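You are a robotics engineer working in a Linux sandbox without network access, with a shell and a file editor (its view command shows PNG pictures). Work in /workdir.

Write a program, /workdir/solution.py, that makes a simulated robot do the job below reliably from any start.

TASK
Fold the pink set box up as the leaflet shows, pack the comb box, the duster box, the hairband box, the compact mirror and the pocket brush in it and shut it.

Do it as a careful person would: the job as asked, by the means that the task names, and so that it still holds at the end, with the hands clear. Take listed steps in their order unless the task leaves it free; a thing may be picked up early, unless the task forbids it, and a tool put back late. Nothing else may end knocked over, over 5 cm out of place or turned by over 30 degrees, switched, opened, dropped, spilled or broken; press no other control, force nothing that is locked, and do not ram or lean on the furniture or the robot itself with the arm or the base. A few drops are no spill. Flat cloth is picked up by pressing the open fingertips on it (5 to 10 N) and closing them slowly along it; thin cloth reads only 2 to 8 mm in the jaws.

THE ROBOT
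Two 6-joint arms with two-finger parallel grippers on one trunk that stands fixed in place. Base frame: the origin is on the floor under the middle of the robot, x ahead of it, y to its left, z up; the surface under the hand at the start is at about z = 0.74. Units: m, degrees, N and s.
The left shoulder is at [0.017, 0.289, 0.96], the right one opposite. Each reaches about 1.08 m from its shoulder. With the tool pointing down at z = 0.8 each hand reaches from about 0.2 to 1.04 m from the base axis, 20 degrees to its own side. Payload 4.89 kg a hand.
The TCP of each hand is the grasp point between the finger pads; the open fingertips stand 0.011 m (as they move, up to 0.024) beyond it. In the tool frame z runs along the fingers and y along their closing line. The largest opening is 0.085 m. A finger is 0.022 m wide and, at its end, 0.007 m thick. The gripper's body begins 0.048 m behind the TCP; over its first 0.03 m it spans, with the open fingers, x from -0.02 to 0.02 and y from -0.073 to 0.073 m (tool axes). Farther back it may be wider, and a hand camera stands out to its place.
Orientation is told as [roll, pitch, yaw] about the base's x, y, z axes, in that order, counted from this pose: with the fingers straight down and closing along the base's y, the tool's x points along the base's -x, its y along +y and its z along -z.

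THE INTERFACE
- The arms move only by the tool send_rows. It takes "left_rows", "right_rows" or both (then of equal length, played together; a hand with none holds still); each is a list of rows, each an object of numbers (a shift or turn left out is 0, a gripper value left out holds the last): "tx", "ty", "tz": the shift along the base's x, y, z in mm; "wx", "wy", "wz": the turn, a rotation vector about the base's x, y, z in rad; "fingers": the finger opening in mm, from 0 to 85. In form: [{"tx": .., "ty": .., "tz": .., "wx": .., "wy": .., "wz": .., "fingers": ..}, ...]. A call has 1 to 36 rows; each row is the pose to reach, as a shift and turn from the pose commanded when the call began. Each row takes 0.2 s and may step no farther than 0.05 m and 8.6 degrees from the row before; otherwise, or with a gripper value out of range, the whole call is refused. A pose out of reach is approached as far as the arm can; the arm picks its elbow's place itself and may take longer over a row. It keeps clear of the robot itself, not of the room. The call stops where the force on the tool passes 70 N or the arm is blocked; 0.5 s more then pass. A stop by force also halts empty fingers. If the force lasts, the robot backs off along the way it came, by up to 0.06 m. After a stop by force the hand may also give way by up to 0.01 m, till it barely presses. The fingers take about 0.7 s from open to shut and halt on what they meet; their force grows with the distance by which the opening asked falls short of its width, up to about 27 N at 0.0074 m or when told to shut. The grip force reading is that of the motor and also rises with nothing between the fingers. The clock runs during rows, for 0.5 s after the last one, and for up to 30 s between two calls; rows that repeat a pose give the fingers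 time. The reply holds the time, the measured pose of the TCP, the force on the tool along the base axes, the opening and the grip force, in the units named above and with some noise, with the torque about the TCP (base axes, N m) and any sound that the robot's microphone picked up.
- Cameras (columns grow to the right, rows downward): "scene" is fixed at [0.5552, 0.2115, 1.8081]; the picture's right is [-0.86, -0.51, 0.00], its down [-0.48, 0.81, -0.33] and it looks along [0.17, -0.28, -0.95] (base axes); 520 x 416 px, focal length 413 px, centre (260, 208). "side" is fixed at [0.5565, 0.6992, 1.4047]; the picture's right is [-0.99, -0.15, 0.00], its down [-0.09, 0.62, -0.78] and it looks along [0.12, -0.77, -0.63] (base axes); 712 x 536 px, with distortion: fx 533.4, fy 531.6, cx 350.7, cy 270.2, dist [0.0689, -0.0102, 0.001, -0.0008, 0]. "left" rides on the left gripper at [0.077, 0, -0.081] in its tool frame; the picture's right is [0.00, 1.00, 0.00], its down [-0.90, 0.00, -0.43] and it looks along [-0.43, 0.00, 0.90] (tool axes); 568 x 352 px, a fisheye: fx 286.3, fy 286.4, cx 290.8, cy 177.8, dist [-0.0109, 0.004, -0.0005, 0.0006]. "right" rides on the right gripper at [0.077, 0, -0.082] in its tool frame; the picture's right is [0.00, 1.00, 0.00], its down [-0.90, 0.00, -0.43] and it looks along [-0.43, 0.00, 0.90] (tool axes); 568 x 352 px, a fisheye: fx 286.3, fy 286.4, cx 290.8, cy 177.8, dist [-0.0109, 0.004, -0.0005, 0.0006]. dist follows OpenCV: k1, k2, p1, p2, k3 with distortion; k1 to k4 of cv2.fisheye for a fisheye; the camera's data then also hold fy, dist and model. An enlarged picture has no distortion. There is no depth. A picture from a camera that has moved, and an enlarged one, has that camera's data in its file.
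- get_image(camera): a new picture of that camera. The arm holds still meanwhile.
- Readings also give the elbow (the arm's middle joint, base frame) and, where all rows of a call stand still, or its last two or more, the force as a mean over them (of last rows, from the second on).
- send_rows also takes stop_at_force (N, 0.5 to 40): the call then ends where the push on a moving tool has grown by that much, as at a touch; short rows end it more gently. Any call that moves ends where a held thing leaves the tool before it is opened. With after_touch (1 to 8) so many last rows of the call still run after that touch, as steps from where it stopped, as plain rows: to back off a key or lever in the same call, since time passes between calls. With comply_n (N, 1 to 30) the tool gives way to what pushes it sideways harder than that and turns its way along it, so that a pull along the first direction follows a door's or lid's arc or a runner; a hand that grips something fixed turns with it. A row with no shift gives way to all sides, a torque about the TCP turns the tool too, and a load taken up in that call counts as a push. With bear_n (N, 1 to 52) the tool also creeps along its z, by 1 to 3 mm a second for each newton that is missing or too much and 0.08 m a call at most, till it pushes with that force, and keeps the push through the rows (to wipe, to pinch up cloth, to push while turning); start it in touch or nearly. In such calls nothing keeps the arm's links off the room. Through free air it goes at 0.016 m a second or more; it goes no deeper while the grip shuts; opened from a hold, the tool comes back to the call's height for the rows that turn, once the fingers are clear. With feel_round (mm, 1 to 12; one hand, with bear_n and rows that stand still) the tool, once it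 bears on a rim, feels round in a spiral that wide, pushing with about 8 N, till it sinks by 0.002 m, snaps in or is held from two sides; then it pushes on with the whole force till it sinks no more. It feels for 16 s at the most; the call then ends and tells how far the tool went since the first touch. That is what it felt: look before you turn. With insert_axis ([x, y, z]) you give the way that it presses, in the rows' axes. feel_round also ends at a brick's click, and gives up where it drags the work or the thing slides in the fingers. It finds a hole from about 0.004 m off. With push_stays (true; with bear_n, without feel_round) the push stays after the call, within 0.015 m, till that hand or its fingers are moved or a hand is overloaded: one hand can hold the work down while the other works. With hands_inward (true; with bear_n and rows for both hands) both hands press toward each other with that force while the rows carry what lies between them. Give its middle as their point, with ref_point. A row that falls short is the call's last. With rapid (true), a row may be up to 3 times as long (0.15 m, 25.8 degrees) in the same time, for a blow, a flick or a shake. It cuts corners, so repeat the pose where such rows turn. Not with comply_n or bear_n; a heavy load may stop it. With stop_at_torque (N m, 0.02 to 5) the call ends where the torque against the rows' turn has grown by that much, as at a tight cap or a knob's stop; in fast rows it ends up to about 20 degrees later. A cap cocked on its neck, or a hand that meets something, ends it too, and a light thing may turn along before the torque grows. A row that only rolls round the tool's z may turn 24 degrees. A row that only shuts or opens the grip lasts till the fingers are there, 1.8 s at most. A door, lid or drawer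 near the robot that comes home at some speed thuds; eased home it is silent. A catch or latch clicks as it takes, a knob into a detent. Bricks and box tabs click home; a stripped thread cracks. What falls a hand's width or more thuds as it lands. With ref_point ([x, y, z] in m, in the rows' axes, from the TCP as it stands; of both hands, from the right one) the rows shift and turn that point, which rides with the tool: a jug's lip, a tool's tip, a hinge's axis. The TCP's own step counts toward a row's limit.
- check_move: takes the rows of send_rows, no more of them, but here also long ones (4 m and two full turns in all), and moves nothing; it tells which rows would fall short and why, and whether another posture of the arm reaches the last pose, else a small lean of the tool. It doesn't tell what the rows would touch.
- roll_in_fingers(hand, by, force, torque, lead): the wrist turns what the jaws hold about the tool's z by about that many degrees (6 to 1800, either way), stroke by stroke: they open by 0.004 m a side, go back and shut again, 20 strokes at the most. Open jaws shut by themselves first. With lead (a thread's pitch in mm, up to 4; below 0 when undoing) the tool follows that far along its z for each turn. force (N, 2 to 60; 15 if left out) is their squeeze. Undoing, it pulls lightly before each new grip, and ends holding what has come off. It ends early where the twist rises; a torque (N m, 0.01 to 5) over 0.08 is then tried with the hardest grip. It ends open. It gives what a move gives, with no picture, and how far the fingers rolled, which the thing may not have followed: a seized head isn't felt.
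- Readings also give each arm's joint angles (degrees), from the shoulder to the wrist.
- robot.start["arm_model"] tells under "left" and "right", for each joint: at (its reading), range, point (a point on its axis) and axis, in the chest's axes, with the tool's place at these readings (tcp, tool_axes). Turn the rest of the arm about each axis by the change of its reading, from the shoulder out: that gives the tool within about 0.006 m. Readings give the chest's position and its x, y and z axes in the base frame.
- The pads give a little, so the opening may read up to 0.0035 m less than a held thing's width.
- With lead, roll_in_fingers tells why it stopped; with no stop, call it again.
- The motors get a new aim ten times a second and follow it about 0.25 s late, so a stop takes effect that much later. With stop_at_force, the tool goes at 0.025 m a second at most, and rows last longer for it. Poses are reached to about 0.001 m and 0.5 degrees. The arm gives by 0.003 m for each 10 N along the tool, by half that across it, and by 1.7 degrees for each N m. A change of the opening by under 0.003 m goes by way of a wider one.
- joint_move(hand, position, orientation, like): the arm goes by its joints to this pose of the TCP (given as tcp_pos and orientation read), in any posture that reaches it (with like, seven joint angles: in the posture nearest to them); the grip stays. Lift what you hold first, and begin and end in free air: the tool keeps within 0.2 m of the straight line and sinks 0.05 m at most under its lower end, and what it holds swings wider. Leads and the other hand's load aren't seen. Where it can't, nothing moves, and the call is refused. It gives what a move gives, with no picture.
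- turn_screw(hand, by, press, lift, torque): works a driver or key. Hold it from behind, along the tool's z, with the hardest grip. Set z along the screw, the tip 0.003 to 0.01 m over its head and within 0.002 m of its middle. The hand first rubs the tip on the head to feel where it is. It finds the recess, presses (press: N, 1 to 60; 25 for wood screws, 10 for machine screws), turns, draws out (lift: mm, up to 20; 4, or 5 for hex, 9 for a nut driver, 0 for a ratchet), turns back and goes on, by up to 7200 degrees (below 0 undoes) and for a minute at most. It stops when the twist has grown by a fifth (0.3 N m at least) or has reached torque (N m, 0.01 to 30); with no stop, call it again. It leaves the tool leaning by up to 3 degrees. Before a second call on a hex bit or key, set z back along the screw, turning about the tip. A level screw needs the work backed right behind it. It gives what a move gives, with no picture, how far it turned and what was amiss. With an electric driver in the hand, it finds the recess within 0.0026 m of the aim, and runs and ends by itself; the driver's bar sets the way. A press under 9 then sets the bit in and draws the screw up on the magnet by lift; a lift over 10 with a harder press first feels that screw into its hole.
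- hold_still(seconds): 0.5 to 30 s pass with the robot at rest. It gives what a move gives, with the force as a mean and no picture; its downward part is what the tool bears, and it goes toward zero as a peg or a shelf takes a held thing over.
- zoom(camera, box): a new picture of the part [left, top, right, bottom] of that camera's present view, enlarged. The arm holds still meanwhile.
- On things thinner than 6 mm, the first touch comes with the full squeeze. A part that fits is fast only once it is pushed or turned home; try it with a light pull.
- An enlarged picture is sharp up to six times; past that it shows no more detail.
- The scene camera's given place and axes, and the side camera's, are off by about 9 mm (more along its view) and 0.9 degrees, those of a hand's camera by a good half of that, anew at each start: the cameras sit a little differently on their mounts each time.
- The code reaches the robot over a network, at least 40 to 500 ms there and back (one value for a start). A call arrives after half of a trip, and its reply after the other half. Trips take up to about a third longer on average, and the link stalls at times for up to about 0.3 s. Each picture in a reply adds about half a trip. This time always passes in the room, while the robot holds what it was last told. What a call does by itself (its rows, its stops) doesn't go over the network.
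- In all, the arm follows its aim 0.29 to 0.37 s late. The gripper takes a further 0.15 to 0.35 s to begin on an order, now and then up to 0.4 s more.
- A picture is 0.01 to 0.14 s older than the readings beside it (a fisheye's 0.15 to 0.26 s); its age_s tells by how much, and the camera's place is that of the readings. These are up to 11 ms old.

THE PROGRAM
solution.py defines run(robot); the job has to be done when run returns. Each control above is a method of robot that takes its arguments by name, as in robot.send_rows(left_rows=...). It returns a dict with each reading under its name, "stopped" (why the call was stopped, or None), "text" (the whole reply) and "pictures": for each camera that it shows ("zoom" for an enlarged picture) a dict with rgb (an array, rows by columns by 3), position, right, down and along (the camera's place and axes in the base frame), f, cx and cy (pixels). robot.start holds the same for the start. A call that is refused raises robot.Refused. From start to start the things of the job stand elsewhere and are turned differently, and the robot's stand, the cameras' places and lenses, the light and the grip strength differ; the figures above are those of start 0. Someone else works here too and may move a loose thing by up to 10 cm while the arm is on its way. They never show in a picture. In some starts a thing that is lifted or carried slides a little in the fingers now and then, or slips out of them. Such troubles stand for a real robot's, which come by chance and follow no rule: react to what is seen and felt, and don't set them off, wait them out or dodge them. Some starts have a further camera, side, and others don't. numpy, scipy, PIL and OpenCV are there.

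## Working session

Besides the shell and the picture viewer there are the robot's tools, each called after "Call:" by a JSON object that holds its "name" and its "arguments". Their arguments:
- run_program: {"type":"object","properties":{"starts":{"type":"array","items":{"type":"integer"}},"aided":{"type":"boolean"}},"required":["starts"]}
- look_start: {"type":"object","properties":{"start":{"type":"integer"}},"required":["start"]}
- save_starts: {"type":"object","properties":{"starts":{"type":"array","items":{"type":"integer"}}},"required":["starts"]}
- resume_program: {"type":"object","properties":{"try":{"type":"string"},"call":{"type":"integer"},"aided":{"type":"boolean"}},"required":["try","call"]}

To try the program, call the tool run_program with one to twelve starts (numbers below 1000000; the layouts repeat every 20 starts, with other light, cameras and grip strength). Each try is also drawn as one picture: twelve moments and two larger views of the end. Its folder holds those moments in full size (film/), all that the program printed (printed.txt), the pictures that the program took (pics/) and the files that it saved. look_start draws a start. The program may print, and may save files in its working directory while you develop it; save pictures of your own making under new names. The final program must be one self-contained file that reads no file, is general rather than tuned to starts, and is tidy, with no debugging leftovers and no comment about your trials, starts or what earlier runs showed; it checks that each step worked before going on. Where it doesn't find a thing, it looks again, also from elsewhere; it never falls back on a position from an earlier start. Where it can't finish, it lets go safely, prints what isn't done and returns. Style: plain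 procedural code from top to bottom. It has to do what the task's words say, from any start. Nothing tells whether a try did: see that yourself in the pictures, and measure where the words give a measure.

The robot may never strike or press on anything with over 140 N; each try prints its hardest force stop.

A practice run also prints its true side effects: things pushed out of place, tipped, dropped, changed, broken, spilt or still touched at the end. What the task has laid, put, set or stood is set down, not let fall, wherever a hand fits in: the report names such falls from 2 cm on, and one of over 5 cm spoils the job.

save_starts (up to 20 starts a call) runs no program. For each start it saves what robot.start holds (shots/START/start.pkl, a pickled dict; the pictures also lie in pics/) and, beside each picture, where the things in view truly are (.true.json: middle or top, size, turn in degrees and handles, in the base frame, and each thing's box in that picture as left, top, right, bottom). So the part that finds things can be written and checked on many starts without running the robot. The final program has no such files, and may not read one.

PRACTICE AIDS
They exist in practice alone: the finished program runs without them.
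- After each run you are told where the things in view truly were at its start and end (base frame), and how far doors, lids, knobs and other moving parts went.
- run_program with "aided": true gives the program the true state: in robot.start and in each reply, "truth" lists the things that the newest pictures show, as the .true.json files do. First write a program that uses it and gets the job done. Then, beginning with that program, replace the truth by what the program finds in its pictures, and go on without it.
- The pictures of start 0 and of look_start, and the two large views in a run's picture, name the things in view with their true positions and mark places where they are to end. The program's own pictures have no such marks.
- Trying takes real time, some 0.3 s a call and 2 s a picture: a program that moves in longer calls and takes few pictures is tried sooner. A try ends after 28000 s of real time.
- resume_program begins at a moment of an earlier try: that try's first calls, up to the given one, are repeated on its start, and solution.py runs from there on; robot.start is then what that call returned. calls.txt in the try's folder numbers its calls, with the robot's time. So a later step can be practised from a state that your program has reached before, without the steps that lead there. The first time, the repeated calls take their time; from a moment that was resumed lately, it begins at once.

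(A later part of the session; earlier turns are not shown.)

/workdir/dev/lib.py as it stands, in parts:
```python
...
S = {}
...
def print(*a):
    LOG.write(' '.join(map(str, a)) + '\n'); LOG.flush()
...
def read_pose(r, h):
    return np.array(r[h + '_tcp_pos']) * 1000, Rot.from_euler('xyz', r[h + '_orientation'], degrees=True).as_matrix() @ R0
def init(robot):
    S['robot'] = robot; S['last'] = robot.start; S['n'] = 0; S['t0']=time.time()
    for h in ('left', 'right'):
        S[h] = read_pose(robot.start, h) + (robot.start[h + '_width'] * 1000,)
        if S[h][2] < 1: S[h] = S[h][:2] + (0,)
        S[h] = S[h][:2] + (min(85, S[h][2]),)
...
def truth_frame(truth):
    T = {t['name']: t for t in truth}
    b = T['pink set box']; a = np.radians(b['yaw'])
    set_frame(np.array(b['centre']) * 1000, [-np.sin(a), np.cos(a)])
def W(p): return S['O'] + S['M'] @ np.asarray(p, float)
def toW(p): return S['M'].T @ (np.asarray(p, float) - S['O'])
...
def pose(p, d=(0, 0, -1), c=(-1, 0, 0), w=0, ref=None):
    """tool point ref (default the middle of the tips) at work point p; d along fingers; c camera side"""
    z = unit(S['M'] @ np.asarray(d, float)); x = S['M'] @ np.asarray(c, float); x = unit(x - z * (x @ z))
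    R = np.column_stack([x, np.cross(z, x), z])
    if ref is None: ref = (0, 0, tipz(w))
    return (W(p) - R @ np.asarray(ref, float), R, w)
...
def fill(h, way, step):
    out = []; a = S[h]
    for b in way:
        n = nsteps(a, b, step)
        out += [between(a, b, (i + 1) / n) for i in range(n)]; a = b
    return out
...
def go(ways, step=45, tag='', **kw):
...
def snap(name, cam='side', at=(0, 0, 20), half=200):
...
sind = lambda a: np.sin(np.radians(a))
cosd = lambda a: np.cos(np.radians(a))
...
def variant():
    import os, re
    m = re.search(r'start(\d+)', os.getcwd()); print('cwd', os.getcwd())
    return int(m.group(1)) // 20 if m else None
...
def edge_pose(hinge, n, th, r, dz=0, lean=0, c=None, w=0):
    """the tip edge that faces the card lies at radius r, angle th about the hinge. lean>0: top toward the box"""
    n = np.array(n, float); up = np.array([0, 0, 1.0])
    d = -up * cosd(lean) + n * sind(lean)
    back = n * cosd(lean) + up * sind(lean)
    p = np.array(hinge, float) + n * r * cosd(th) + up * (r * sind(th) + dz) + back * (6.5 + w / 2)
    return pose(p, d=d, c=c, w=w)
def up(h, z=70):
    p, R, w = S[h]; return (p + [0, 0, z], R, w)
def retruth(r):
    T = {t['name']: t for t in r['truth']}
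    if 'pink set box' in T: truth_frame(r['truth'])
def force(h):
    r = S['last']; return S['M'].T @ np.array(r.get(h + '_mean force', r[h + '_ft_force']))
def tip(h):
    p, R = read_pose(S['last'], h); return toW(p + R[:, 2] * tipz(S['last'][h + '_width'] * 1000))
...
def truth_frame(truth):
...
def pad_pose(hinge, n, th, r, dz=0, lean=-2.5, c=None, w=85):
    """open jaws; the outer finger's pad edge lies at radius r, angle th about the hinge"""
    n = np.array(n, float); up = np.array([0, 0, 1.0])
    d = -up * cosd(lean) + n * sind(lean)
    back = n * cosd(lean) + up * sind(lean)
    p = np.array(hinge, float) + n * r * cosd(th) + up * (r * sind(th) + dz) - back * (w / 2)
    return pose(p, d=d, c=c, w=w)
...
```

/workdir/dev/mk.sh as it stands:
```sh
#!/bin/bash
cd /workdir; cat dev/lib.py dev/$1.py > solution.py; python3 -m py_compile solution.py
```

```bash
cd /workdir; for s in 11 31 51 71 91; do echo START $s; grep -E "RESULT|SHORT|^      " runs/014_start$s/log.txt | cut -c1-90; done
```

```text
START 11
      hold [ 0.1 -0.4  1.9]
      F [-0.1  0.   0.1] holder [-0.1 -0.2  2.5]
=== RESULT left side 0.0 None [array([-0.2,  0.3,  1. ])]
      F [0.3 0.1 0.3] holder [-0.1 -0.1  2.4]
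=== RESULT right side 1.2 None [array([5.1, 0.7, 1. ])]
      F [ 0.1 -0.   0.2] holder [-0.4  0.1  2.6]
=== RESULT inner wall -0.0 -0.0 [array([-0.1, -0.4,  1. ])]
      hold [-0.1  0.6  1.1]
      F [-0.1 -0.1 -0.2] holder [-0.   0.3  2.3]
=== RESULT left lid wing 0.0 None [array([-0. , -0.4,  1. ])]
      F [0.2 0.4 0. ] holder [0.3 0.4 1.9]
=== RESULT right lid wing 1.3 None [array([ 0.9, -0.7,  1. ])]
      F [-0.1  0.4  0. ] holder [0.5 0.1 1.8]
=== RESULT lid flap 0.7 None [array([ 1.4, -7.3,  1. ])]
START 31
      hold [-0.6  0.7  3. ]
      F [-0.   0.1  0.1] holder [-0.1  0.   3.6]
=== RESULT left side 0.0 None [array([-0.3,  0.3,  1. ])]
      F [-0.2  0.3  0.1] holder [1.2 0.5 3.3]
=== RESULT right side 0.3 None [array([5.4, 1.7, 1. ])]
      F [0.  0.2 0. ] holder [0.  0.1 3.3]
=== RESULT inner wall -0.0 -0.0 [array([-0.4,  0.3,  1. ])]
      hold [-0.2  0.   3.2]
      F [-0.  -0.2  0. ] holder [-0.3  0.3  3.5]
=== RESULT left lid wing 0.0 None [array([-0.4,  0.2,  1. ])]
      F [-0.   0.1  0. ] holder [ 0.5 -0.4  3.5]
=== RESULT right lid wing 1.1 None [array([ 1.5, -0.4,  1. ])]
      F [ 0.1  4.9 -0.4] holder [ 0.  -2.3  3.9]
=== RESULT lid flap 0.3 None [array([ -0.2, -13.5,   1. ])]
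START 51
      soft 2 [-0.1 -0.1  0.2] 0.0404
      soft 0 [-0.1  0.1  2.4] 0.0404
      soft -2 [-1.   2.1  4.2] 0.0402
      soft -4 [-0.1  3.1  4.9] 0.0408
      soft -6 [0.9 4.1 6.9] 0.0412
      F [-0.1 -0.2  0.1] holder [-0.6  3.   5.8]
=== RESULT left side 0.0 -0.0 [array([-0.2,  0.3,  1. ])]
      F [0.2 0.  0.1] holder [2.  1.6 4.5]
=== RESULT right side 0.0 -0.0 [array([6.4, 1.5, 1. ])]
      F [-0.2  0.2 -0. ] holder [1.5 1.8 5. ]
=== RESULT inner wall -0.0 -0.0 [array([0.1, 0.4, 1. ])]
      soft 2 [ 0.1 -0.1 -0.3] 0.0401
      soft 0 [-0.9 -0.6  3.3] 0.0401
      soft -2 [-1.6 -2.1  3.9] 0.0403
      soft -4 [-0.7 -3.   5.2] 0.0408
      soft -6 [-0.7 -4.   7.5] 0.0414
      F [-0.1 -0.2 -0.1] holder [ 0.1 -3.1  6. ]
=== RESULT left lid wing 0.0 None [array([0.2, 0.4, 1. ])]
      F [-0.  -0.2 -0.1] holder [ 1.8 -1.6  4.6]
=== RESULT right lid wing 0.0 None [array([ 0.7, -1. ,  1. ])]
      F [-0.1 -0.1  0. ] holder [-0.5 -3.2  6. ]
=== RESULT lid flap 0.4 None [array([-0.2, -8.9,  1. ])]
START 71
      F [-0.1  0.1  0.2] holder [-0.2  0.1  0.2]
=== RESULT left side -0.0 None [array([-0.2,  0.3,  1. ])]
      F [0.4 0.1 0. ] holder [-0.2  0.2 -0. ]
=== RESULT right side -0.0 None [array([5.6, 1.7, 1. ])]
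      F [ 0.1 -0.1 -0.1] holder [-0.2  0.2 -0. ]
=== RESULT inner wall 0.0 -0.0 [array([-0.4,  0.3,  1. ])]
      F [-0.2  0.1 -0. ] holder [-0.2  0.  -0.1]
=== RESULT left lid wing -0.0 -0.0 [array([-0.4,  0.2,  1. ])]
      F [ 0.2 -0.   0.2] holder [ 0.  -0.1 -0. ]
=== RESULT right lid wing -0.0 -0.0 [array([ 2.5, -0.8,  1. ])]
      F [0.  0.3 0.1] holder [-0.  -0.1  0. ]
=== RESULT lid flap -0.0 -0.0 [array([-0.3, -1.8,  1. ])]
START 91
      hold [-0.2 -0.8  2.3]
      F [-0.2  0.   0. ] holder [-0.3  0.3  2.1]
=== RESULT left side 0.0 -0.0 [array([-0.3,  0.3,  1. ])]
      F [ 0.1 -0.   0. ] holder [-0.2  0.1  2. ]
=== RESULT right side 0.3 None [array([7., 1., 1.])]
      F [-0.2  0.1  0.1] holder [ 0.  -0.   2.4]
=== RESULT inner wall -0.0 -0.0 [array([ 0.1, -0.5,  1. ])]
      hold [-0.   0.2  2.1]
      F [0.  0.2 0.1] holder [-0.1  0.2  2.3]
=== RESULT left lid wing 0.0 None [array([ 0.2, -0.5,  1. ])]
      F [0.2 0.2 0.2] holder [-0.1  0.1  1.9]
=== RESULT right lid wing 1.0 None [array([ 1.1, -0.8,  1. ])]
      F [ 0.   3.6 -0.4] holder [-0.4 -1.7  3.2]
=== RESULT lid flap 0.5 None [array([  0.7, -15.9,   1. ])]
```

```bash
cd /workdir; grep -E "===|inside" runs/011_start111/log.txt | cut -c1-90; cat > dev/e12.py <<'E'
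UP = np.array([0, 0, 1.0])
def shove(h, hinge, n, L, c, dz, step, lean=0, over=8):
    E = lambda r, z: edge_pose(hinge, n, 0, r, z, lean, c)
    go({h: [up(h, max(0, 40 - tip(h)[2])), E(L + 8, 40), E(L + 8, 8)] + [E(L + 8, 0)] * 2 + [E(L + 7, dz)] * 2})
    go({h: [E(L - over, dz)] + [E(L - over, dz)] * 2}, step=step); t = np.round(tip(h), 1); f = np.round(force(h), 1)
    go({h: [E(L, 10), E(L + 5, 40)]})
    r = snap('res', 'side'); b = [np.round(toW(np.array(t['centre']) * 1000), 1) for t in r['truth'] if t['name'] == 'pink set box']; retruth(r)
    print('=== shove', n, 'dz', dz, 'step', step, 'lean', lean, 'tip', t, 'F', f, 'moved', b)
def run(robot):
    init(robot); truth_frame(robot.start['truth']); v = variant()
    F, B = S['F'], S['B']; cF = (0, -1, 0)
    if v == 0:
        for axis in ('y', 'x'):
            for a in (0, 5, 10, 20, 30, 40, -10, -20, -30):
                d = np.array([sind(a), 0, -cosd(a)]) if axis == 'y' else np.array([0, sind(a), -cosd(a)])
                hw = 6.5 if axis == 'y' else 11
                P = lambda z: pose((40, -250, z + hw * abs(sind(a)) * 0.6), d=d, c=cF)
                go({F: [P(20), P(5), P(1)] + [P(-2.0)] * 3})
                p, R = read_pose(S['last'], F); dd = S['M'].T @ R[:, 2]
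                print('=== touch', axis, a, 'real', np.round(np.degrees(np.arcsin(dd[:2])), 1), 'z', round(tip(F)[2], 2), 'F', np.round(force(F), 1))
                go({F: [P(20)]})
    if v == 1:
        for dz, step, lean in ((-2.5, 2, 0), (-6, 2, 0), (-10, 2, 0), (-6, 15, 0), (-4, 2, 20), (-4, 2, -20), (-4, 2, 40)):
            shove(F, (106, 20, 0), (1, 0, 0), 52.3, cF, dz, step, lean)
    if v == 2:
        for dz, step in ((-2.5, 2), (-6, 2), (-2.5, 12), (-6, 12)):
            shove(F, (10, -139, 0), (0, -1, 0), 53, (-1, 0, 0), dz, step)
        for dz, step in ((-2.5, 2), (-6, 2), (-2.5, 12), (-6, 12)):
            shove(F, (60, -139, 0), (0, -1, 0), 55, (-1, 0, 0), dz, step)
E
dev/mk.sh e12
```

```text
=== attempt far {'dz': -1.5, 'lean': 0, 'yaw': 0, 'pre': 1.5, 'opened': 0, 'hover': None, 
      inside -4.6 z -0.2
      inside 0.9 z -0.3 [ 2.4 -0.3  3.4]
=== RESULT far 0.1
=== attempt far {'dz': -1.5, 'lean': 0, 'yaw': 0, 'pre': 2.5, 'opened': 0, 'hover': None, 
      inside -5.1 z -0.1
      inside 2.0 z 1.0 [1.3 0.1 4.2]
=== RESULT far 0.1
=== attempt far {'dz': -3, 'lean': 0, 'yaw': 0, 'pre': 2.2, 'opened': 0, 'hover': None, 's
      inside -4.9 z 0.0
      inside 0.9 z -0.1 [3.9 0.6 4.4]
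=== RESULT far 0.1
=== attempt far {'dz': -12, 'lean': 0, 'yaw': 0, 'pre': 7, 'opened': 0, 'hover': None, 'so
      inside -6.6 z -0.3
      inside 1.0 z -0.3 [13.6  0.1 15.3]
=== RESULT far 0.1
=== attempt far {'dz': -3, 'lean': 0, 'yaw': 0, 'pre': 9, 'opened': 0, 'hover': None, 'sof
      inside -4.2 z -0.2
      inside 8.0 z 1.5 [3.6 1.  5.5]
=== RESULT far 0.1
```

Call:
{"name": "run_program", "arguments": {"starts": [11,31,51], "aided": true}}

```text
start 11: the program ran to its end; ended at 63 s after 36 calls; force stops 0; side effects: none; picture: runs/015_start11/film.png
truly, at the start (base frame, m): pink set box middle [0.679, 0.159, 0.741], turned 162.0 degrees; comb box middle [0.719, -0.364, 0.748], turned 169.0 degrees; pink set box inside top [0.679, 0.158, 0.742], turned 162.0 degrees; duster box middle [0.506, -0.296, 0.753], turned 103.0 degrees; hairband box middle [0.805, -0.23, 0.751], turned -42.0 degrees; compact mirror middle [0.568, 0.443, 0.748], turned 58.0 degrees; pocket brush middle [0.7, 0.472, 0.752], turned -32.0 degrees; pink set box inner wall middle [0.732, 0.318, 0.741], turned to -0.0 degrees (shut 90.0, open 0.0); pink set box wall top middle [0.723, 0.291, 0.741], turned to -0.0 degrees (shut 90.0, open 0.0); pink set box right front ear middle [0.59, 0.307, 0.741], turned to -0.0 degrees (shut 90.0, open 0.0); pink set box lid flap middle [0.578, -0.145, 0.741], turned to 0.0 degrees (shut 90.0, open 0.0); pink set box front wall middle [0.714, 0.264, 0.741], turned to -0.0 degrees (shut 90.0, open 0.0); pink set box lid middle [0.61, -0.047, 0.741], turned to 0.0 degrees (shut 90.0, open 0.0); pink set box right lid wing middle [0.492, -0.012, 0.741], turned to 0.0 degrees (shut 90.0, open 0.0); pink set box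 left front ear middle [0.84, 0.223, 0.741], turned to -0.0 degrees (shut 90.0, open 0.0); pink set box left lid wing middle [0.726, -0.09, 0.741], turned to 0.0 degrees (shut 90.0, open 0.0)
truly, at the end (base frame, m): pink set box middle [0.679, 0.159, 0.741], turned 162.0 degrees; comb box middle [0.719, -0.364, 0.748], turned 169.0 degrees; pink set box inside top [0.679, 0.158, 0.742], turned 162.0 degrees; duster box middle [0.506, -0.296, 0.753], turned 103.0 degrees; hairband box middle [0.805, -0.23, 0.751], turned -42.0 degrees; compact mirror middle [0.568, 0.443, 0.748], turned 58.0 degrees; pocket brush middle [0.7, 0.472, 0.752], turned -32.0 degrees; pink set box inner wall middle [0.732, 0.318, 0.741], turned to -0.0 degrees (shut 90.0, open 0.0); pink set box wall top middle [0.723, 0.291, 0.741], turned to -0.0 degrees (shut 90.0, open 0.0); pink set box front wall middle [0.714, 0.264, 0.741], turned to -0.0 degrees (shut 90.0, open 0.0); pink set box left front ear middle [0.84, 0.223, 0.741], turned to -0.0 degrees (shut 90.0, open 0.0); pink set box right front ear middle [0.59, 0.307, 0.741], turned to -0.0 degrees (shut 90.0, open 0.0); pink set box left side middle [0.805, 0.117, 0.741], turned to 0.0 degrees (shut 90.0, open 0.0); pink set box right side middle [0.554, 0.201, 0.741], turned to 0.0 degrees (shut 90.0, open 0.0); pink set box lid flap middle [0.578, -0.145, 0.741], turned to 0.0 degrees (shut 90.0, open 0.0); pink set box lid middle [0.61, -0.047, 0.741], turned to 0.0 degrees (shut 90.0, open 0.0)
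truly, parts that move: pink set box inner wall turns from 90 (shut) to 0 (open) degrees: -0 at the start, -0 to -0 on the way, -0 at the end; pink set box wall top turns from 90 (shut) to 0 (open) degrees: -0 at the start, -0 to -0 on the way, -0 at the end; pink set box right front ear turns from 90 (shut) to 0 (open) degrees: -0 at the start, -0 to -0 on the way, -0 at the end; pink set box lid flap turns from 90 (shut) to 0 (open) degrees: 0 at the start, 0 to 0 on the way, 0 at the end; pink set box front wall turns from 90 (shut) to 0 (open) degrees: -0 at the start, -0 to -0 on the way, -0 at the end; pink set box lid turns from 90 (shut) to 0 (open) degrees: 0 at the start, 0 to 0 on the way, 0 at the end; pink set box right lid wing turns from 90 (shut) to 0 (open) degrees: 0 at the start, 0 to 0 on the way, 0 at the end; pink set box left front ear turns from 90 (shut) to 0 (open) degrees: -0 at the start, -0 to -0 on the way, -0 at the end

start 31: the program ran to its end; ended at 51 s after 28 calls; force stops 0; side effects: none; picture: runs/015_start31/film.png
truly, at the start (base frame, m): pink set box middle [0.679, 0.159, 0.741], turned 162.0 degrees; comb box middle [0.719, -0.364, 0.748], turned 169.0 degrees; pink set box inside top [0.679, 0.158, 0.742], turned 162.0 degrees; duster box middle [0.506, -0.296, 0.753], turned 103.0 degrees; hairband box middle [0.805, -0.23, 0.751], turned -42.0 degrees; compact mirror middle [0.568, 0.443, 0.748], turned 58.0 degrees; pocket brush middle [0.7, 0.472, 0.752], turned -32.0 degrees; pink set box lid flap middle [0.578, -0.145, 0.741], turned to 0.0 degrees (shut 90.0, open 0.0); pink set box inner wall middle [0.732, 0.318, 0.741], turned to -0.0 degrees (shut 90.0, open 0.0); pink set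 box left lid wing middle [0.726, -0.09, 0.741], turned to 0.0 degrees (shut 90.0, open 0.0); pink set box wall top middle [0.723, 0.291, 0.741], turned to -0.0 degrees (shut 90.0, open 0.0); pink set box lid middle [0.61, -0.047, 0.741], turned to 0.0 degrees (shut 90.0, open 0.0); pink set box front wall middle [0.714, 0.264, 0.741], turned to -0.0 degrees (shut 90.0, open 0.0); pink set box right front ear middle [0.59, 0.307, 0.741], turned to -0.0 degrees (shut 90.0, open 0.0); pink set box right side middle [0.554, 0.201, 0.741], turned to 0.0 degrees (shut 90.0, open 0.0); pink set box right lid wing middle [0.492, -0.012, 0.741], turned to 0.0 degrees (shut 90.0, open 0.0)
truly, at the end (base frame, m): pink set box middle [0.678, 0.159, 0.741], turned 162.0 degrees; comb box middle [0.719, -0.364, 0.748], turned 169.0 degrees; pink set box inside top [0.678, 0.158, 0.742], turned 162.0 degrees; duster box middle [0.506, -0.296, 0.753], turned 103.0 degrees; hairband box middle [0.805, -0.23, 0.751], turned -42.0 degrees; compact mirror middle [0.568, 0.443, 0.748], turned 58.0 degrees; pocket brush middle [0.7, 0.472, 0.752], turned -32.0 degrees; pink set box left side middle [0.804, 0.118, 0.741], turned to -0.0 degrees (shut 90.0, open 0.0); pink set box left back ear middle [0.769, 0.013, 0.741], turned to 0.1 degrees (shut 90.0, open 0.0); pink set box left front ear middle [0.839, 0.223, 0.741], turned to 0.1 degrees (shut 90.0, open 0.0); pink set box back wall middle [0.643, 0.054, 0.741], turned to 0.0 degrees (shut 90.0, open 0.0); pink set box front wall middle [0.713, 0.264, 0.741], turned to 0.0 degrees (shut 90.0, open 0.0); leaflet middle [0.989, -0.051, 0.873], turned -99.0 degrees; pink set box left lid wing middle [0.725, -0.09, 0.741], turned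 to 0.0 degrees (shut 90.0, open 0.0); pink set box wall top middle [0.722, 0.291, 0.741], turned to -0.0 degrees (shut 90.0, open 0.0); pink set box lid flap middle [0.577, -0.145, 0.741], turned to -0.0 degrees (shut 90.0, open 0.0)
truly, parts that move: pink set box lid flap turns from 90 (shut) to 0 (open) degrees: 0 at the start, 0 to 0 on the way, -0 at the end; pink set box inner wall turns from 90 (shut) to 0 (open) degrees: -0 at the start, -0 to -0 on the way, -0 at the end; pink set box left lid wing turns from 90 (shut) to 0 (open) degrees: 0 at the start, 0 to 0 on the way, 0 at the end; pink set box wall top turns from 90 (shut) to 0 (open) degrees: -0 at the start, -0 to -0 on the way, -0 at the end; pink set box lid turns from 90 (shut) to 0 (open) degrees: 0 at the start, 0 to 0 on the way, 0 at the end; pink set box front wall turns from 90 (shut) to 0 (open) degrees: -0 at the start, -0 to -0 on the way, 0 at the end; pink set box right front ear turns from 90 (shut) to 0 (open) degrees: -0 at the start, -0 to -0 on the way, -0 at the end; pink set box right side turns from 90 (shut) to 0 (open) degrees: 0 at the start, 0 to 0 on the way, 0 at the end

start 51: the program ran to its end; ended at 49 s after 32 calls; force stops 0; side effects: none; picture: runs/015_start51/film.png
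truly, at the start (base frame, m): pink set box middle [0.679, 0.159, 0.741], turned 162.0 degrees; comb box middle [0.719, -0.364, 0.748], turned 169.0 degrees; pink set box inside top [0.679, 0.158, 0.742], turned 162.0 degrees; duster box middle [0.506, -0.296, 0.753], turned 103.0 degrees; hairband box middle [0.805, -0.23, 0.751], turned -42.0 degrees; compact mirror middle [0.568, 0.443, 0.748], turned 58.0 degrees; pocket brush middle [0.7, 0.472, 0.752], turned -32.0 degrees; pink set box right front ear middle [0.59, 0.307, 0.741], turned to -0.0 degrees (shut 90.0, open 0.0); pink set box inner wall middle [0.732, 0.318, 0.741], turned to -0.0 degrees (shut 90.0, open 0.0); pink set box wall top middle [0.723, 0.291, 0.741], turned to -0.0 degrees (shut 90.0, open 0.0); pink set box front wall middle [0.714, 0.264, 0.741], turned to -0.0 degrees (shut 90.0, open 0.0); pink set box lid flap middle [0.578, -0.145, 0.741], turned to 0.0 degrees (shut 90.0, open 0.0); pink set box right side middle [0.554, 0.201, 0.741], turned to 0.0 degrees (shut 90.0, open 0.0); pink set box left lid wing middle [0.726, -0.09, 0.741], turned to 0.0 degrees (shut 90.0, open 0.0); pink set box lid middle [0.61, -0.047, 0.741], turned to 0.0 degrees (shut 90.0, open 0.0); pink set box left front ear middle [0.84, 0.223, 0.741], turned to -0.0 degrees (shut 90.0, open 0.0)
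truly, at the end (base frame, m): pink set box middle [0.669, 0.135, 0.741], turned 161.0 degrees; comb box middle [0.719, -0.364, 0.748], turned 169.0 degrees; pink set box inside top [0.668, 0.134, 0.742], turned 161.0 degrees; duster box middle [0.506, -0.296, 0.753], turned 103.0 degrees; hairband box middle [0.805, -0.23, 0.751], turned -42.0 degrees; compact mirror middle [0.568, 0.443, 0.748], turned 58.0 degrees; pocket brush middle [0.7, 0.472, 0.752], turned -32.0 degrees; pink set box inner wall middle [0.724, 0.293, 0.741], turned to -0.0 degrees (shut 90.0, open 0.0); pink set box wall top middle [0.714, 0.266, 0.741], turned to -0.0 degrees (shut 90.0, open 0.0); pink set box front wall middle [0.705, 0.239, 0.741], turned to 0.0 degrees (shut 90.0, open 0.0); pink set box left front ear middle [0.83, 0.197, 0.741], turned to 0.0 degrees (shut 90.0, open 0.0); pink set box right front ear middle [0.581, 0.283, 0.741], turned to 0.0 degrees (shut 90.0, open 0.0); pink set box left side middle [0.794, 0.091, 0.741], turned to 0.0 degrees (shut 90.0, open 0.0); pink set box right side middle [0.544, 0.178, 0.741], turned to -0.0 degrees (shut 90.0, open 0.0); pink set box lid flap middle [0.564, -0.168, 0.741], turned to 0.0 degrees (shut 90.0, open 0.0); pink set box left lid wing middle [0.713, -0.115, 0.741], turned to 0.0 degrees (shut 90.0, open 0.0)
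truly, parts that move: pink set box right front ear turns from 90 (shut) to 0 (open) degrees: -0 at the start, -0 to -0 on the way, 0 at the end; pink set box inner wall turns from 90 (shut) to 0 (open) degrees: -0 at the start, -0 to -0 on the way, -0 at the end; pink set box wall top turns from 90 (shut) to 0 (open) degrees: -0 at the start, -0 to -0 on the way, -0 at the end; pink set box front wall turns from 90 (shut) to 0 (open) degrees: -0 at the start, -0 to -0 on the way, 0 at the end; pink set box lid flap turns from 90 (shut) to 0 (open) degrees: 0 at the start, 0 to 0 on the way, 0 at the end; pink set box right side turns from 90 (shut) to 0 (open) degrees: 0 at the start, 0 to 0 on the way, -0 at the end; pink set box left lid wing turns from 90 (shut) to 0 (open) degrees: 0 at the start, 0 to 0 on the way, 0 at the end; pink set box lid turns from 90 (shut) to 0 (open) degrees: 0 at the start, 0 to 0 on the way, 0 at the end
```

```bash
cd /workdir; for s in 11 31 51; do echo START $s; grep -E "===|SHORT|^      " runs/015_start$s/log.txt | cut -c1-150; done
```

```text
START 11
=== touch y 0 real [-0.1 -0. ] z -0.1 F [-0.3  0.2  2. ]
=== touch y 5 real [ 4.8 -0.1] z 0.18 F [-1.1  0.4  1.8]
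=== touch y 10 real [10.  -0.1] z 0.66 F [-1.2 -0.4  1.7]
=== touch y 20 real [20.2 -0. ] z 1.28 F [-0.6  0.7  1.7]
=== touch y 30 real [30.2 -0. ] z 1.86 F [-0.7  0.3  6.3]
=== touch y 40 real [40.3  0. ] z 2.8 F [1.6 0.8 4.9]
=== touch y -10 real [-10.2   0. ] z 0.38 F [-0.7  0.9  3.5]
=== touch y -20 real [-20.   -0.1] z 1.15 F [-0.6  0.6  3.9]
=== touch y -30 real [-30.1  -0.1] z 1.84 F [-1.2  1.5  3.8]
=== touch x 0 real [-0.1  0.1] z 0.0 F [-1.7  0.5  4. ]
=== touch x 5 real [-0.1  4.8] z 0.88 F [-1.8  1.2  5.2]
=== touch x 10 real [0.1 9.7] z 1.74 F [-0.9  0.3  3.9]
=== touch x 20 real [-0.2 19.7] z 3.4 F [-1.7  1.2  5.5]
=== touch x 30 real [-0.2 30.1] z 5.54 F [-2.7  1.4  7.4]
=== touch x 40 real [-0.2 40.4] z 6.72 F [-3.3  2.3 15.4]
=== touch x -10 real [-0.2 -9.9] z 1.76 F [-3.2  0.7  4.6]
=== touch x -20 real [  0.1 -20. ] z 3.55 F [-1.6  0.7  5.7]
=== touch x -30 real [  0.1 -30.1] z 5.24 F [-3.1 -0.1  9.6]
START 31
=== shove (1, 0, 0) dz -2.5 step 2 lean 0 tip [158.2  19.7   1.4] F [4.2 0.2 7.5] moved [array([-0.3,  0.3,  1. ])]
=== shove (1, 0, 0) dz -6 step 2 lean 0 tip [160.2  19.8   1.1] F [ 6.4 -0.7 10.6] moved [array([0.1, 0.2, 1. ])]
=== shove (1, 0, 0) dz -10 step 2 lean 0 tip [163.8  19.5  -0.2] F [12.8  0.3 15.3] moved [array([0.3, 0.1, 1. ])]
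=== shove (1, 0, 0) dz -6 step 15 lean 0 tip [158.9  20.1   1.6] F [ 5.6 -0.  10.3] moved [array([0.3, 0.1, 1. ])]
=== shove (1, 0, 0) dz -4 step 2 lean 20 tip [158.7  19.7   2.7] F [3.8 0.2 5.9] moved [array([-0.5,  0.4,  1. ])]
!!!!!! FELL SHORT
!!!!!! FELL SHORT
=== shove (1, 0, 0) dz -4 step 2 lean -20 tip [156.5  19.2  38. ] F [-0.4 -0.4 -0.3] moved [array([-0.3,  0.4,  1. ])]
=== shove (1, 0, 0) dz -4 step 2 lean 40 tip [152.4  18.9  37.9] F [-0.1  0.   0.2] moved [array([-0.3,  0.4,  1. ])]
START 51
=== shove (0, -1, 0) dz -2.5 step 2 lean 0 tip [  11.2 -192.5    1.5] F [ 1.3 -3.6  8.6] moved [array([-0.2,  0.3,  1. ])]
=== shove (0, -1, 0) dz -6 step 2 lean 0 tip [ 1.170e+01 -1.951e+02 -1.000e-01] F [ 0.6 -8.6 11.5] moved [array([0. , 4.3, 1. ])]
=== shove (0, -1, 0) dz -2.5 step 12 lean 0 tip [   9.9 -192.4    1.6] F [ 0.5 -3.7  7.4] moved [array([0.3, 0.5, 1. ])]
=== shove (0, -1, 0) dz -6 step 12 lean 0 tip [  10.7 -194.2    1.2] F [-0.9 -8.  13.9] moved [array([0.5, 0.2, 1. ])]
=== shove (0, -1, 0) dz -2.5 step 2 lean 0 tip [ 5.980e+01 -1.939e+02 -1.000e-01] F [-0.7 -3.8  3.8] moved [array([-0.4,  6.8,  1. ])]
=== shove (0, -1, 0) dz -6 step 2 lean 0 tip [  60.3 -197.3   -0.2] F [ 1.  -9.5 11. ] moved [array([-1.,  4.,  1.])]
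=== shove (0, -1, 0) dz -2.5 step 12 lean 0 tip [  60.8 -193.4   -0.2] F [-0.3 -3.5  4.2] moved [array([-0.9,  6.5,  1. ])]
=== shove (0, -1, 0) dz -6 step 12 lean 0 tip [ 6.040e+01 -1.978e+02 -1.000e-01] F [ -1.8 -10.8  12.9] moved [array([-0. ,  3.8,  1. ])]
```

```bash
cd /workdir; cat > dev/e13.py <<'E'
UP = np.array([0, 0, 1.0])
def shove(h, name, p, n, mode, dz=-3.5, step=4, over=7.5):
    n = np.array(n, float); t = np.array([-n[1], n[0], 0]); p = np.array([p[0], p[1], 0.0])
    side = (0, -1, 0) if h == S['F'] else (0, 1, 0)
    along_x = abs(n[0]) > 0.7
    if mode == 'narrow': c = (-1, 0, 0) if along_x else side; E = lambda r, z: pose(p + n * (r + 11) + UP * z, c=c)
    else:
        c = side if along_x else (-1, 0, 0)
        E = (lambda r, z: edge_pose(p, n, 0, r, z, 0, c)) if mode == 'back' else (lambda r, z: pad_pose(p, n, 0, r, z, -4, c, w=50))
    go({h: [up(h, max(0, 30 - tip(h)[2])), E(6, 30), E(6, 8)] + [E(6, 0)] * 2 + [E(5, dz)]})
    go({h: fill(h, [E(-over, dz)], step) + [E(-over, dz)] * 2 + [E(-2, 10), E(0, 30)]})
    r = snap('res', 'side'); q = W(p); retruth(r)
    print('=== shove', name, np.round(p[:2]), mode, 'moved', round(-(S['M'].T @ (W(p) - q)) @ n, 1))
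def run(robot):
    init(robot); truth_frame(robot.start['truth']); v = variant()
    F, B = S['F'], S['B']; mode = ['back', 'narrow', 'pad'][v]
    go({B: [pose((-100, 330, 150), c=(0, 1, 0))]})
    for s in (1, -1):
        for name, y, x in (('wall', -70, 158.3), ('wall', -20, 158.3), ('wall', 40, 158.3), ('earout', -105, 156.5)):
            shove(F, ('far ' if s > 0 else 'near ') + name, (s * x, y), (s, 0, 0), mode)
        shove(F, ('far ' if s > 0 else 'near ') + 'earend', (s * 124, -141), (0, -1, 0), mode)
    for x, y in ((0, -192), (25, -192), (58, -194.5), (-58, -194.5), (90, -192)): shove(F, 'inner', (x, y), (0, -1, 0), mode)
    go({F: [pose((-100, -230, 150))]})
    for s in (1, -1):
        for y in (205, 240, 265): shove(B, 'far wing' if s > 0 else 'near wing', (s * 148, y), (s, 0, 0), mode)
    for x in (0, 60): shove(B, 'flap', (x, 344), (0, 1, 0), mode)
E
dev/mk.sh e13
```

```text
(no output)
```

Call:
{"name": "run_program", "arguments": {"starts": [11,31,51,4], "aided": true}}

```text
start 11: the program ran to its end; ended at 137 s after 71 calls; force stops 1, the hardest at 70 N; side effects: none; picture: runs/016_start11/film.png
truly, at the start (base frame, m): pink set box middle [0.679, 0.159, 0.741], turned 162.0 degrees; comb box middle [0.719, -0.364, 0.748], turned 169.0 degrees; pink set box inside top [0.679, 0.158, 0.742], turned 162.0 degrees; duster box middle [0.506, -0.296, 0.753], turned 103.0 degrees; hairband box middle [0.805, -0.23, 0.751], turned -42.0 degrees; compact mirror middle [0.568, 0.443, 0.748], turned 58.0 degrees; pocket brush middle [0.7, 0.472, 0.752], turned -32.0 degrees; pink set box inner wall middle [0.732, 0.318, 0.741], turned to -0.0 degrees (shut 90.0, open 0.0); pink set box wall top middle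 [0.723, 0.291, 0.741], turned to -0.0 degrees (shut 90.0, open 0.0); pink set box right front ear middle [0.59, 0.307, 0.741], turned to -0.0 degrees (shut 90.0, open 0.0); pink set box lid flap middle [0.578, -0.145, 0.741], turned to 0.0 degrees (shut 90.0, open 0.0); pink set box front wall middle [0.714, 0.264, 0.741], turned to -0.0 degrees (shut 90.0, open 0.0); pink set box lid middle [0.61, -0.047, 0.741], turned to 0.0 degrees (shut 90.0, open 0.0); pink set box right lid wing middle [0.492, -0.012, 0.741], turned to 0.0 degrees (shut 90.0, open 0.0); pink set box left front ear middle [0.84, 0.223, 0.741], turned to -0.0 degrees (shut 90.0, open 0.0); pink set box left lid wing middle [0.726, -0.09, 0.741], turned to 0.0 degrees (shut 90.0, open 0.0)
truly, at the end (base frame, m): pink set box middle [0.695, 0.153, 0.741], turned 162.0 degrees; comb box middle [0.719, -0.364, 0.748], turned 169.0 degrees; pink set box inside top [0.694, 0.152, 0.742], turned 162.0 degrees; duster box middle [0.506, -0.296, 0.753], turned 103.0 degrees; hairband box middle [0.805, -0.23, 0.751], turned -42.0 degrees; compact mirror middle [0.568, 0.443, 0.748], turned 58.0 degrees; pocket brush middle [0.7, 0.472, 0.752], turned -32.0 degrees; pink set box lid flap middle [0.594, -0.151, 0.741], turned to -0.0 degrees (shut 90.0, open 0.0); pink set box left lid wing middle [0.742, -0.096, 0.741], turned to -0.0 degrees (shut 90.0, open 0.0); pink set box lid middle [0.626, -0.054, 0.741], turned to 0.0 degrees (shut 90.0, open 0.0); pink set box inner wall middle [0.747, 0.312, 0.741], turned to -0.0 degrees (shut 90.0, open 0.0); pink set box right front ear middle [0.605, 0.3, 0.741], turned to 0.0 degrees (shut 90.0, open 0.0); pink set box wall top middle [0.738, 0.285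, 0.741], turned to -0.0 degrees (shut 90.0, open 0.0); pink set box front wall middle [0.729, 0.258, 0.741], turned to 0.0 degrees (shut 90.0, open 0.0); pink set box right lid wing middle [0.508, -0.018, 0.741], turned to 0.0 degrees (shut 90.0, open 0.0); pink set box back wall middle [0.66, 0.048, 0.741], turned to -0.0 degrees (shut 90.0, open 0.0)
truly, parts that move: pink set box inner wall turns from 90 (shut) to 0 (open) degrees: -0 at the start, -0 to -0 on the way, -0 at the end; pink set box wall top turns from 90 (shut) to 0 (open) degrees: -0 at the start, -0 to -0 on the way, -0 at the end; pink set box right front ear turns from 90 (shut) to 0 (open) degrees: -0 at the start, -0 to -0 on the way, 0 at the end; pink set box lid flap turns from 90 (shut) to 0 (open) degrees: 0 at the start, 0 to 0 on the way, -0 at the end; pink set box front wall turns from 90 (shut) to 0 (open) degrees: -0 at the start, -0 to -0 on the way, 0 at the end; pink set box lid turns from 90 (shut) to 0 (open) degrees: 0 at the start, -0.1 to 0 on the way, 0 at the end; pink set box right lid wing turns from 90 (shut) to 0 (open) degrees: 0 at the start, 0 to 0 on the way, 0 at the end; pink set box left front ear turns from 90 (shut) to 0 (open) degrees: -0 at the start, -0 to 0.2 on the way, 0 at the end

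start 31: the program ran to its end; ended at 138 s after 71 calls; force stops 2, the hardest at 70 N; side effects: none; picture: runs/016_start31/film.png
truly, at the start (base frame, m): pink set box middle [0.679, 0.159, 0.741], turned 162.0 degrees; comb box middle [0.719, -0.364, 0.748], turned 169.0 degrees; pink set box inside top [0.679, 0.158, 0.742], turned 162.0 degrees; duster box middle [0.506, -0.296, 0.753], turned 103.0 degrees; hairband box middle [0.805, -0.23, 0.751], turned -42.0 degrees; compact mirror middle [0.568, 0.443, 0.748], turned 58.0 degrees; pocket brush middle [0.7, 0.472, 0.752], turned -32.0 degrees; pink set box lid flap middle [0.578, -0.145, 0.741], turned to 0.0 degrees (shut 90.0, open 0.0); pink set box inner wall middle [0.732, 0.318, 0.741], turned to -0.0 degrees (shut 90.0, open 0.0); pink set box left lid wing middle [0.726, -0.09, 0.741], turned to 0.0 degrees (shut 90.0, open 0.0); pink set box wall top middle [0.723, 0.291, 0.741], turned to -0.0 degrees (shut 90.0, open 0.0); pink set box lid middle [0.61, -0.047, 0.741], turned to 0.0 degrees (shut 90.0, open 0.0); pink set box front wall middle [0.714, 0.264, 0.741], turned to -0.0 degrees (shut 90.0, open 0.0); pink set box right front ear middle [0.59, 0.307, 0.741], turned to -0.0 degrees (shut 90.0, open 0.0); pink set box right side middle [0.554, 0.201, 0.741], turned to 0.0 degrees (shut 90.0, open 0.0); pink set box right lid wing middle [0.492, -0.012, 0.741], turned to 0.0 degrees (shut 90.0, open 0.0)
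truly, at the end (base frame, m): pink set box middle [0.668, 0.136, 0.741], turned 162.0 degrees; comb box middle [0.719, -0.364, 0.748], turned 169.0 degrees; pink set box inside top [0.667, 0.135, 0.742], turned 162.0 degrees; duster box middle [0.506, -0.296, 0.753], turned 103.0 degrees; hairband box middle [0.805, -0.23, 0.751], turned -42.0 degrees; compact mirror middle [0.568, 0.443, 0.748], turned 58.0 degrees; pocket brush middle [0.7, 0.472, 0.752], turned -32.0 degrees; pink set box lid flap middle [0.566, -0.168, 0.741], turned to -0.0 degrees (shut 90.0, open 0.0); pink set box left lid wing middle [0.714, -0.113, 0.741], turned to -0.0 degrees (shut 90.0, open 0.0); pink set box lid middle [0.599, -0.07, 0.741], turned to 0.0 degrees (shut 90.0, open 0.0); pink set box right front ear middle [0.578, 0.284, 0.741], turned to 0.5 degrees (shut 90.0, open 0.0); pink set box inner wall middle [0.721, 0.294, 0.741], turned to -0.0 degrees (shut 90.0, open 0.0); pink set box wall top middle [0.712, 0.268, 0.741], turned to -0.0 degrees (shut 90.0, open 0.0); pink set box front wall middle [0.703, 0.241, 0.741], turned to 0.0 degrees (shut 90.0, open 0.0); pink set box right lid wing middle [0.481, -0.035, 0.741], turned to 0.0 degrees (shut 90.0, open 0.0); pink set box back wall middle [0.632, 0.031, 0.741], turned to -0.0 degrees (shut 90.0, open 0.0)
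truly, parts that move: pink set box lid flap turns from 90 (shut) to 0 (open) degrees: 0 at the start, 0 to 0 on the way, -0 at the end; pink set box inner wall turns from 90 (shut) to 0 (open) degrees: -0 at the start, -0 to -0 on the way, -0 at the end; pink set box left lid wing turns from 90 (shut) to 0 (open) degrees: 0 at the start, 0 to 0 on the way, -0 at the end; pink set box wall top turns from 90 (shut) to 0 (open) degrees: -0 at the start, -0 to -0 on the way, -0 at the end; pink set box lid turns from 90 (shut) to 0 (open) degrees: 0 at the start, 0 to 0 on the way, 0 at the end; pink set box front wall turns from 90 (shut) to 0 (open) degrees: -0 at the start, -0 to -0 on the way, 0 at the end; pink set box right front ear turns from 90 (shut) to 0 (open) degrees: -0 at the start, -0 to 0.5 on the way, 0.5 at the end; pink set box right side turns from 90 (shut) to 0 (open) degrees: 0 at the start, 0 to 0 on the way, 0 at the end

start 51: the program ran to its end; ended at 132 s after 71 calls; force stops 0; side effects: none; picture: runs/016_start51/film.png
truly, at the start (base frame, m): pink set box middle [0.679, 0.159, 0.741], turned 162.0 degrees; comb box middle [0.719, -0.364, 0.748], turned 169.0 degrees; pink set box inside top [0.679, 0.158, 0.742], turned 162.0 degrees; duster box middle [0.506, -0.296, 0.753], turned 103.0 degrees; hairband box middle [0.805, -0.23, 0.751], turned -42.0 degrees; compact mirror middle [0.568, 0.443, 0.748], turned 58.0 degrees; pocket brush middle [0.7, 0.472, 0.752], turned -32.0 degrees; pink set box right front ear middle [0.59, 0.307, 0.741], turned to -0.0 degrees (shut 90.0, open 0.0); pink set box inner wall middle [0.732, 0.318, 0.741], turned to -0.0 degrees (shut 90.0, open 0.0); pink set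 box wall top middle [0.723, 0.291, 0.741], turned to -0.0 degrees (shut 90.0, open 0.0); pink set box front wall middle [0.714, 0.264, 0.741], turned to -0.0 degrees (shut 90.0, open 0.0); pink set box lid flap middle [0.578, -0.145, 0.741], turned to 0.0 degrees (shut 90.0, open 0.0); pink set box right side middle [0.554, 0.201, 0.741], turned to 0.0 degrees (shut 90.0, open 0.0); pink set box left lid wing middle [0.726, -0.09, 0.741], turned to 0.0 degrees (shut 90.0, open 0.0); pink set box lid middle [0.61, -0.047, 0.741], turned to 0.0 degrees (shut 90.0, open 0.0); pink set box left front ear middle [0.84, 0.223, 0.741], turned to -0.0 degrees (shut 90.0, open 0.0)
truly, at the end (base frame, m): pink set box middle [0.692, 0.147, 0.741], turned 162.0 degrees; comb box middle [0.719, -0.364, 0.748], turned 169.0 degrees; pink set box inside top [0.691, 0.146, 0.742], turned 162.0 degrees; duster box middle [0.506, -0.296, 0.753], turned 103.0 degrees; hairband box middle [0.805, -0.23, 0.751], turned -42.0 degrees; compact mirror middle [0.568, 0.443, 0.748], turned 58.0 degrees; pocket brush middle [0.7, 0.472, 0.752], turned -32.0 degrees; pink set box lid flap middle [0.594, -0.158, 0.741], turned to -0.1 degrees (shut 90.0, open 0.0); pink set box left lid wing middle [0.741, -0.102, 0.741], turned to 0.0 degrees (shut 90.0, open 0.0); pink set box lid middle [0.625, -0.06, 0.741], turned to 0.0 degrees (shut 90.0, open 0.0); pink set box inner wall middle [0.743, 0.306, 0.741], turned to -0.0 degrees (shut 90.0, open 0.0); pink set box right front ear middle [0.6, 0.293, 0.741], turned to 0.0 degrees (shut 90.0, open 0.0); pink set box right lid wing middle [0.507, -0.026, 0.741], turned to -0.0 degrees (shut 90.0, open 0.0); pink set box wall top middle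 [0.734, 0.279, 0.741], turned to -0.0 degrees (shut 90.0, open 0.0); pink set box back wall middle [0.658, 0.042, 0.741], turned to -0.0 degrees (shut 90.0, open 0.0); pink set box front wall middle [0.726, 0.252, 0.741], turned to 0.0 degrees (shut 90.0, open 0.0)
truly, parts that move: pink set box right front ear turns from 90 (shut) to 0 (open) degrees: -0 at the start, -0 to 0.1 on the way, 0 at the end; pink set box inner wall turns from 90 (shut) to 0 (open) degrees: -0 at the start, -0 to -0 on the way, -0 at the end; pink set box wall top turns from 90 (shut) to 0 (open) degrees: -0 at the start, -0 to -0 on the way, -0 at the end; pink set box front wall turns from 90 (shut) to 0 (open) degrees: -0 at the start, -0 to -0 on the way, 0 at the end; pink set box lid flap turns from 90 (shut) to 0 (open) degrees: 0 at the start, -0.1 to 0.1 on the way, -0.1 at the end; pink set box right side turns from 90 (shut) to 0 (open) degrees: 0 at the start, 0 to 0 on the way, 0 at the end; pink set box left lid wing turns from 90 (shut) to 0 (open) degrees: 0 at the start, -0.1 to 0 on the way, 0 at the end; pink set box lid turns from 90 (shut) to 0 (open) degrees: 0 at the start, -0.1 to 0.1 on the way, 0 at the end

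start 4: the program ran to its end; ended at 131 s after 71 calls; force stops 4, the hardest at 70 N; side effects: none; picture: runs/016_start4/film.png
truly, at the start (base frame, m): pink set box middle [0.636, -0.21, 0.741], turned 10.0 degrees; comb box middle [0.667, -0.562, 0.748], turned -31.0 degrees; pink set box inside top [0.636, -0.209, 0.742], turned 10.0 degrees; duster box middle [0.737, -0.457, 0.753], turned -18.0 degrees; hairband box middle [0.576, -0.483, 0.751], turned 5.0 degrees; compact mirror middle [0.693, 0.347, 0.748], turned -156.0 degrees; pocket brush middle [0.637, 0.248, 0.752], turned -168.0 degrees; pink set box left front ear middle [0.525, -0.343, 0.741], turned to -0.0 degrees (shut 90.0, open 0.0); pink set box lid flap middle [0.58, 0.106, 0.741], turned to 0.0 degrees (shut 90.0, open 0.0); pink set box inner wall middle [0.665, -0.374, 0.741], turned to -0.0 degrees (shut 90.0, open 0.0); pink set box wall top middle [0.66, -0.347, 0.741], turned to -0.0 degrees (shut 90.0, open 0.0); pink set box lid middle [0.598, 0.004, 0.741], turned to 0.0 degrees (shut 90.0, open 0.0); pink set box front wall middle [0.655, -0.319, 0.741], turned to -0.0 degrees (shut 90.0, open 0.0); pink set box left side middle [0.506, -0.233, 0.741], turned to 0.0 degrees (shut 90.0, open 0.0); pink set box left lid wing middle [0.476, -0.013, 0.741], turned to 0.0 degrees (shut 90.0, open 0.0); pink set box right lid wing middle [0.719, 0.029, 0.741], turned to 0.0 degrees (shut 90.0, open 0.0)
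truly, at the end (base frame, m): pink set box middle [0.614, -0.213, 0.741], turned 10.0 degrees; comb box middle [0.667, -0.562, 0.748], turned -31.0 degrees; pink set box inside top [0.613, -0.211, 0.742], turned 10.0 degrees; duster box middle [0.737, -0.457, 0.753], turned -18.0 degrees; hairband box middle [0.576, -0.483, 0.751], turned 5.0 degrees; compact mirror middle [0.693, 0.347, 0.748], turned -156.0 degrees; pocket brush middle [0.637, 0.248, 0.752], turned -168.0 degrees; pink set box lid flap middle [0.556, 0.103, 0.741], turned to -0.1 degrees (shut 90.0, open 0.0); pink set box right lid wing middle [0.695, 0.027, 0.741], turned to -0.0 degrees (shut 90.0, open 0.0); pink set box lid middle [0.574, 0.002, 0.741], turned to 0.0 degrees (shut 90.0, open 0.0); pink set box left front ear middle [0.504, -0.346, 0.741], turned to 0.0 degrees (shut 90.0, open 0.0); pink set box inner wall middle [0.644, -0.377, 0.741], turned to -0.0 degrees (shut 90.0, open 0.0); pink set box wall top middle [0.639, -0.349, 0.741], turned to -0.0 degrees (shut 90.0, open 0.0); pink set box front wall middle [0.634, -0.321, 0.741], turned to 0.0 degrees (shut 90.0, open 0.0); pink set box left lid wing middle [0.453, -0.017, 0.741], turned to -0.0 degrees (shut 90.0, open 0.0); pink set box back wall middle [0.594, -0.104, 0.741], turned to -0.0 degrees (shut 90.0, open 0.0)
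truly, parts that move: pink set box left front ear turns from 90 (shut) to 0 (open) degrees: -0 at the start, -0 to -0 on the way, 0 at the end; pink set box lid flap turns from 90 (shut) to 0 (open) degrees: 0 at the start, -0.1 to 0.1 on the way, -0.1 at the end; pink set box inner wall turns from 90 (shut) to 0 (open) degrees: -0 at the start, -0 to -0 on the way, -0 at the end; pink set box wall top turns from 90 (shut) to 0 (open) degrees: -0 at the start, -0 to -0 on the way, -0 at the end; pink set box lid turns from 90 (shut) to 0 (open) degrees: 0 at the start, -0.1 to 0 on the way, 0 at the end; pink set box front wall turns from 90 (shut) to 0 (open) degrees: -0 at the start, -0 to -0 on the way, 0 at the end; pink set box left side turns from 90 (shut) to 0 (open) degrees: 0 at the start, 0 to 0 on the way, 0 at the end; pink set box left lid wing turns from 90 (shut) to 0 (open) degrees: 0 at the start, -0.1 to 0 on the way, -0 at the end
```

```bash
cd /workdir; for s in 11 31 51 4; do grep -E "===" runs/016_start$s/log.txt | awk '{print $NF}' > /tmp/c$s; grep -c SHORT runs/016_start$s/log.txt; done; grep === runs/016_start11/log.txt | cut -c10-40 | paste - /tmp/c11 /tmp/c31 /tmp/c51 /tmp/c4
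```

```text
0
0
0
0
 far wall [158. -70.] back move	1.5	6.1	2.0	5.1
 far wall [158. -20.] back move	-0.1	5.5	0.2	4.7
 far wall [158.  40.] back move	0.1	5.5	-0.0	4.9
 far earout [ 156. -105.] back 	4.9	6.5	5.6	5.6
 far earend [ 124. -141.] back 	0.2	6.6	3.2	0.2
 near wall [-158.  -70.] back m	6.1	4.0	4.8	0.1
 near wall [-158.  -20.] back m	6.2	5.9	5.3	-0.0
 near wall [-158.   40.] back m	4.6	5.8	5.8	0.0
 near earout [-156. -105.] back	4.9	7.5	5.8	2.9
 near earend [-124. -141.] back	0.4	6.9	0.7	0.0
 inner [   0. -192.] back moved	0.2	5.3	0.6	0.1
 inner [  25. -192.] back moved	-0.1	5.4	1.0	0.3
 inner [  58. -194.] back moved	4.3	5.4	3.9	4.3
 inner [ -58. -194.] back moved	3.8	4.6	3.9	5.3
 inner [  90. -192.] back moved	0.1	5.5	-0.1	0.1
 far wing [148. 205.] back move	0.5	5.6	0.2	5.1
 far wing [148. 240.] back move	0.0	6.5	0.6	5.5
 far wing [148. 265.] back move	1.3	6.0	0.6	5.5
 near wing [-148.  205.] back m	3.8	3.1	4.1	-0.0
 near wing [-148.  240.] back m	3.9	6.3	4.8	0.8
 near wing [-148.  265.] back m	2.9	7.5	4.2	0.6
 flap [  0. 344.] back moved 6.	6.0	6.4	4.1	5.4
 flap [ 60. 344.] back moved 4.	4.1	6.3	3.8	4.1
```

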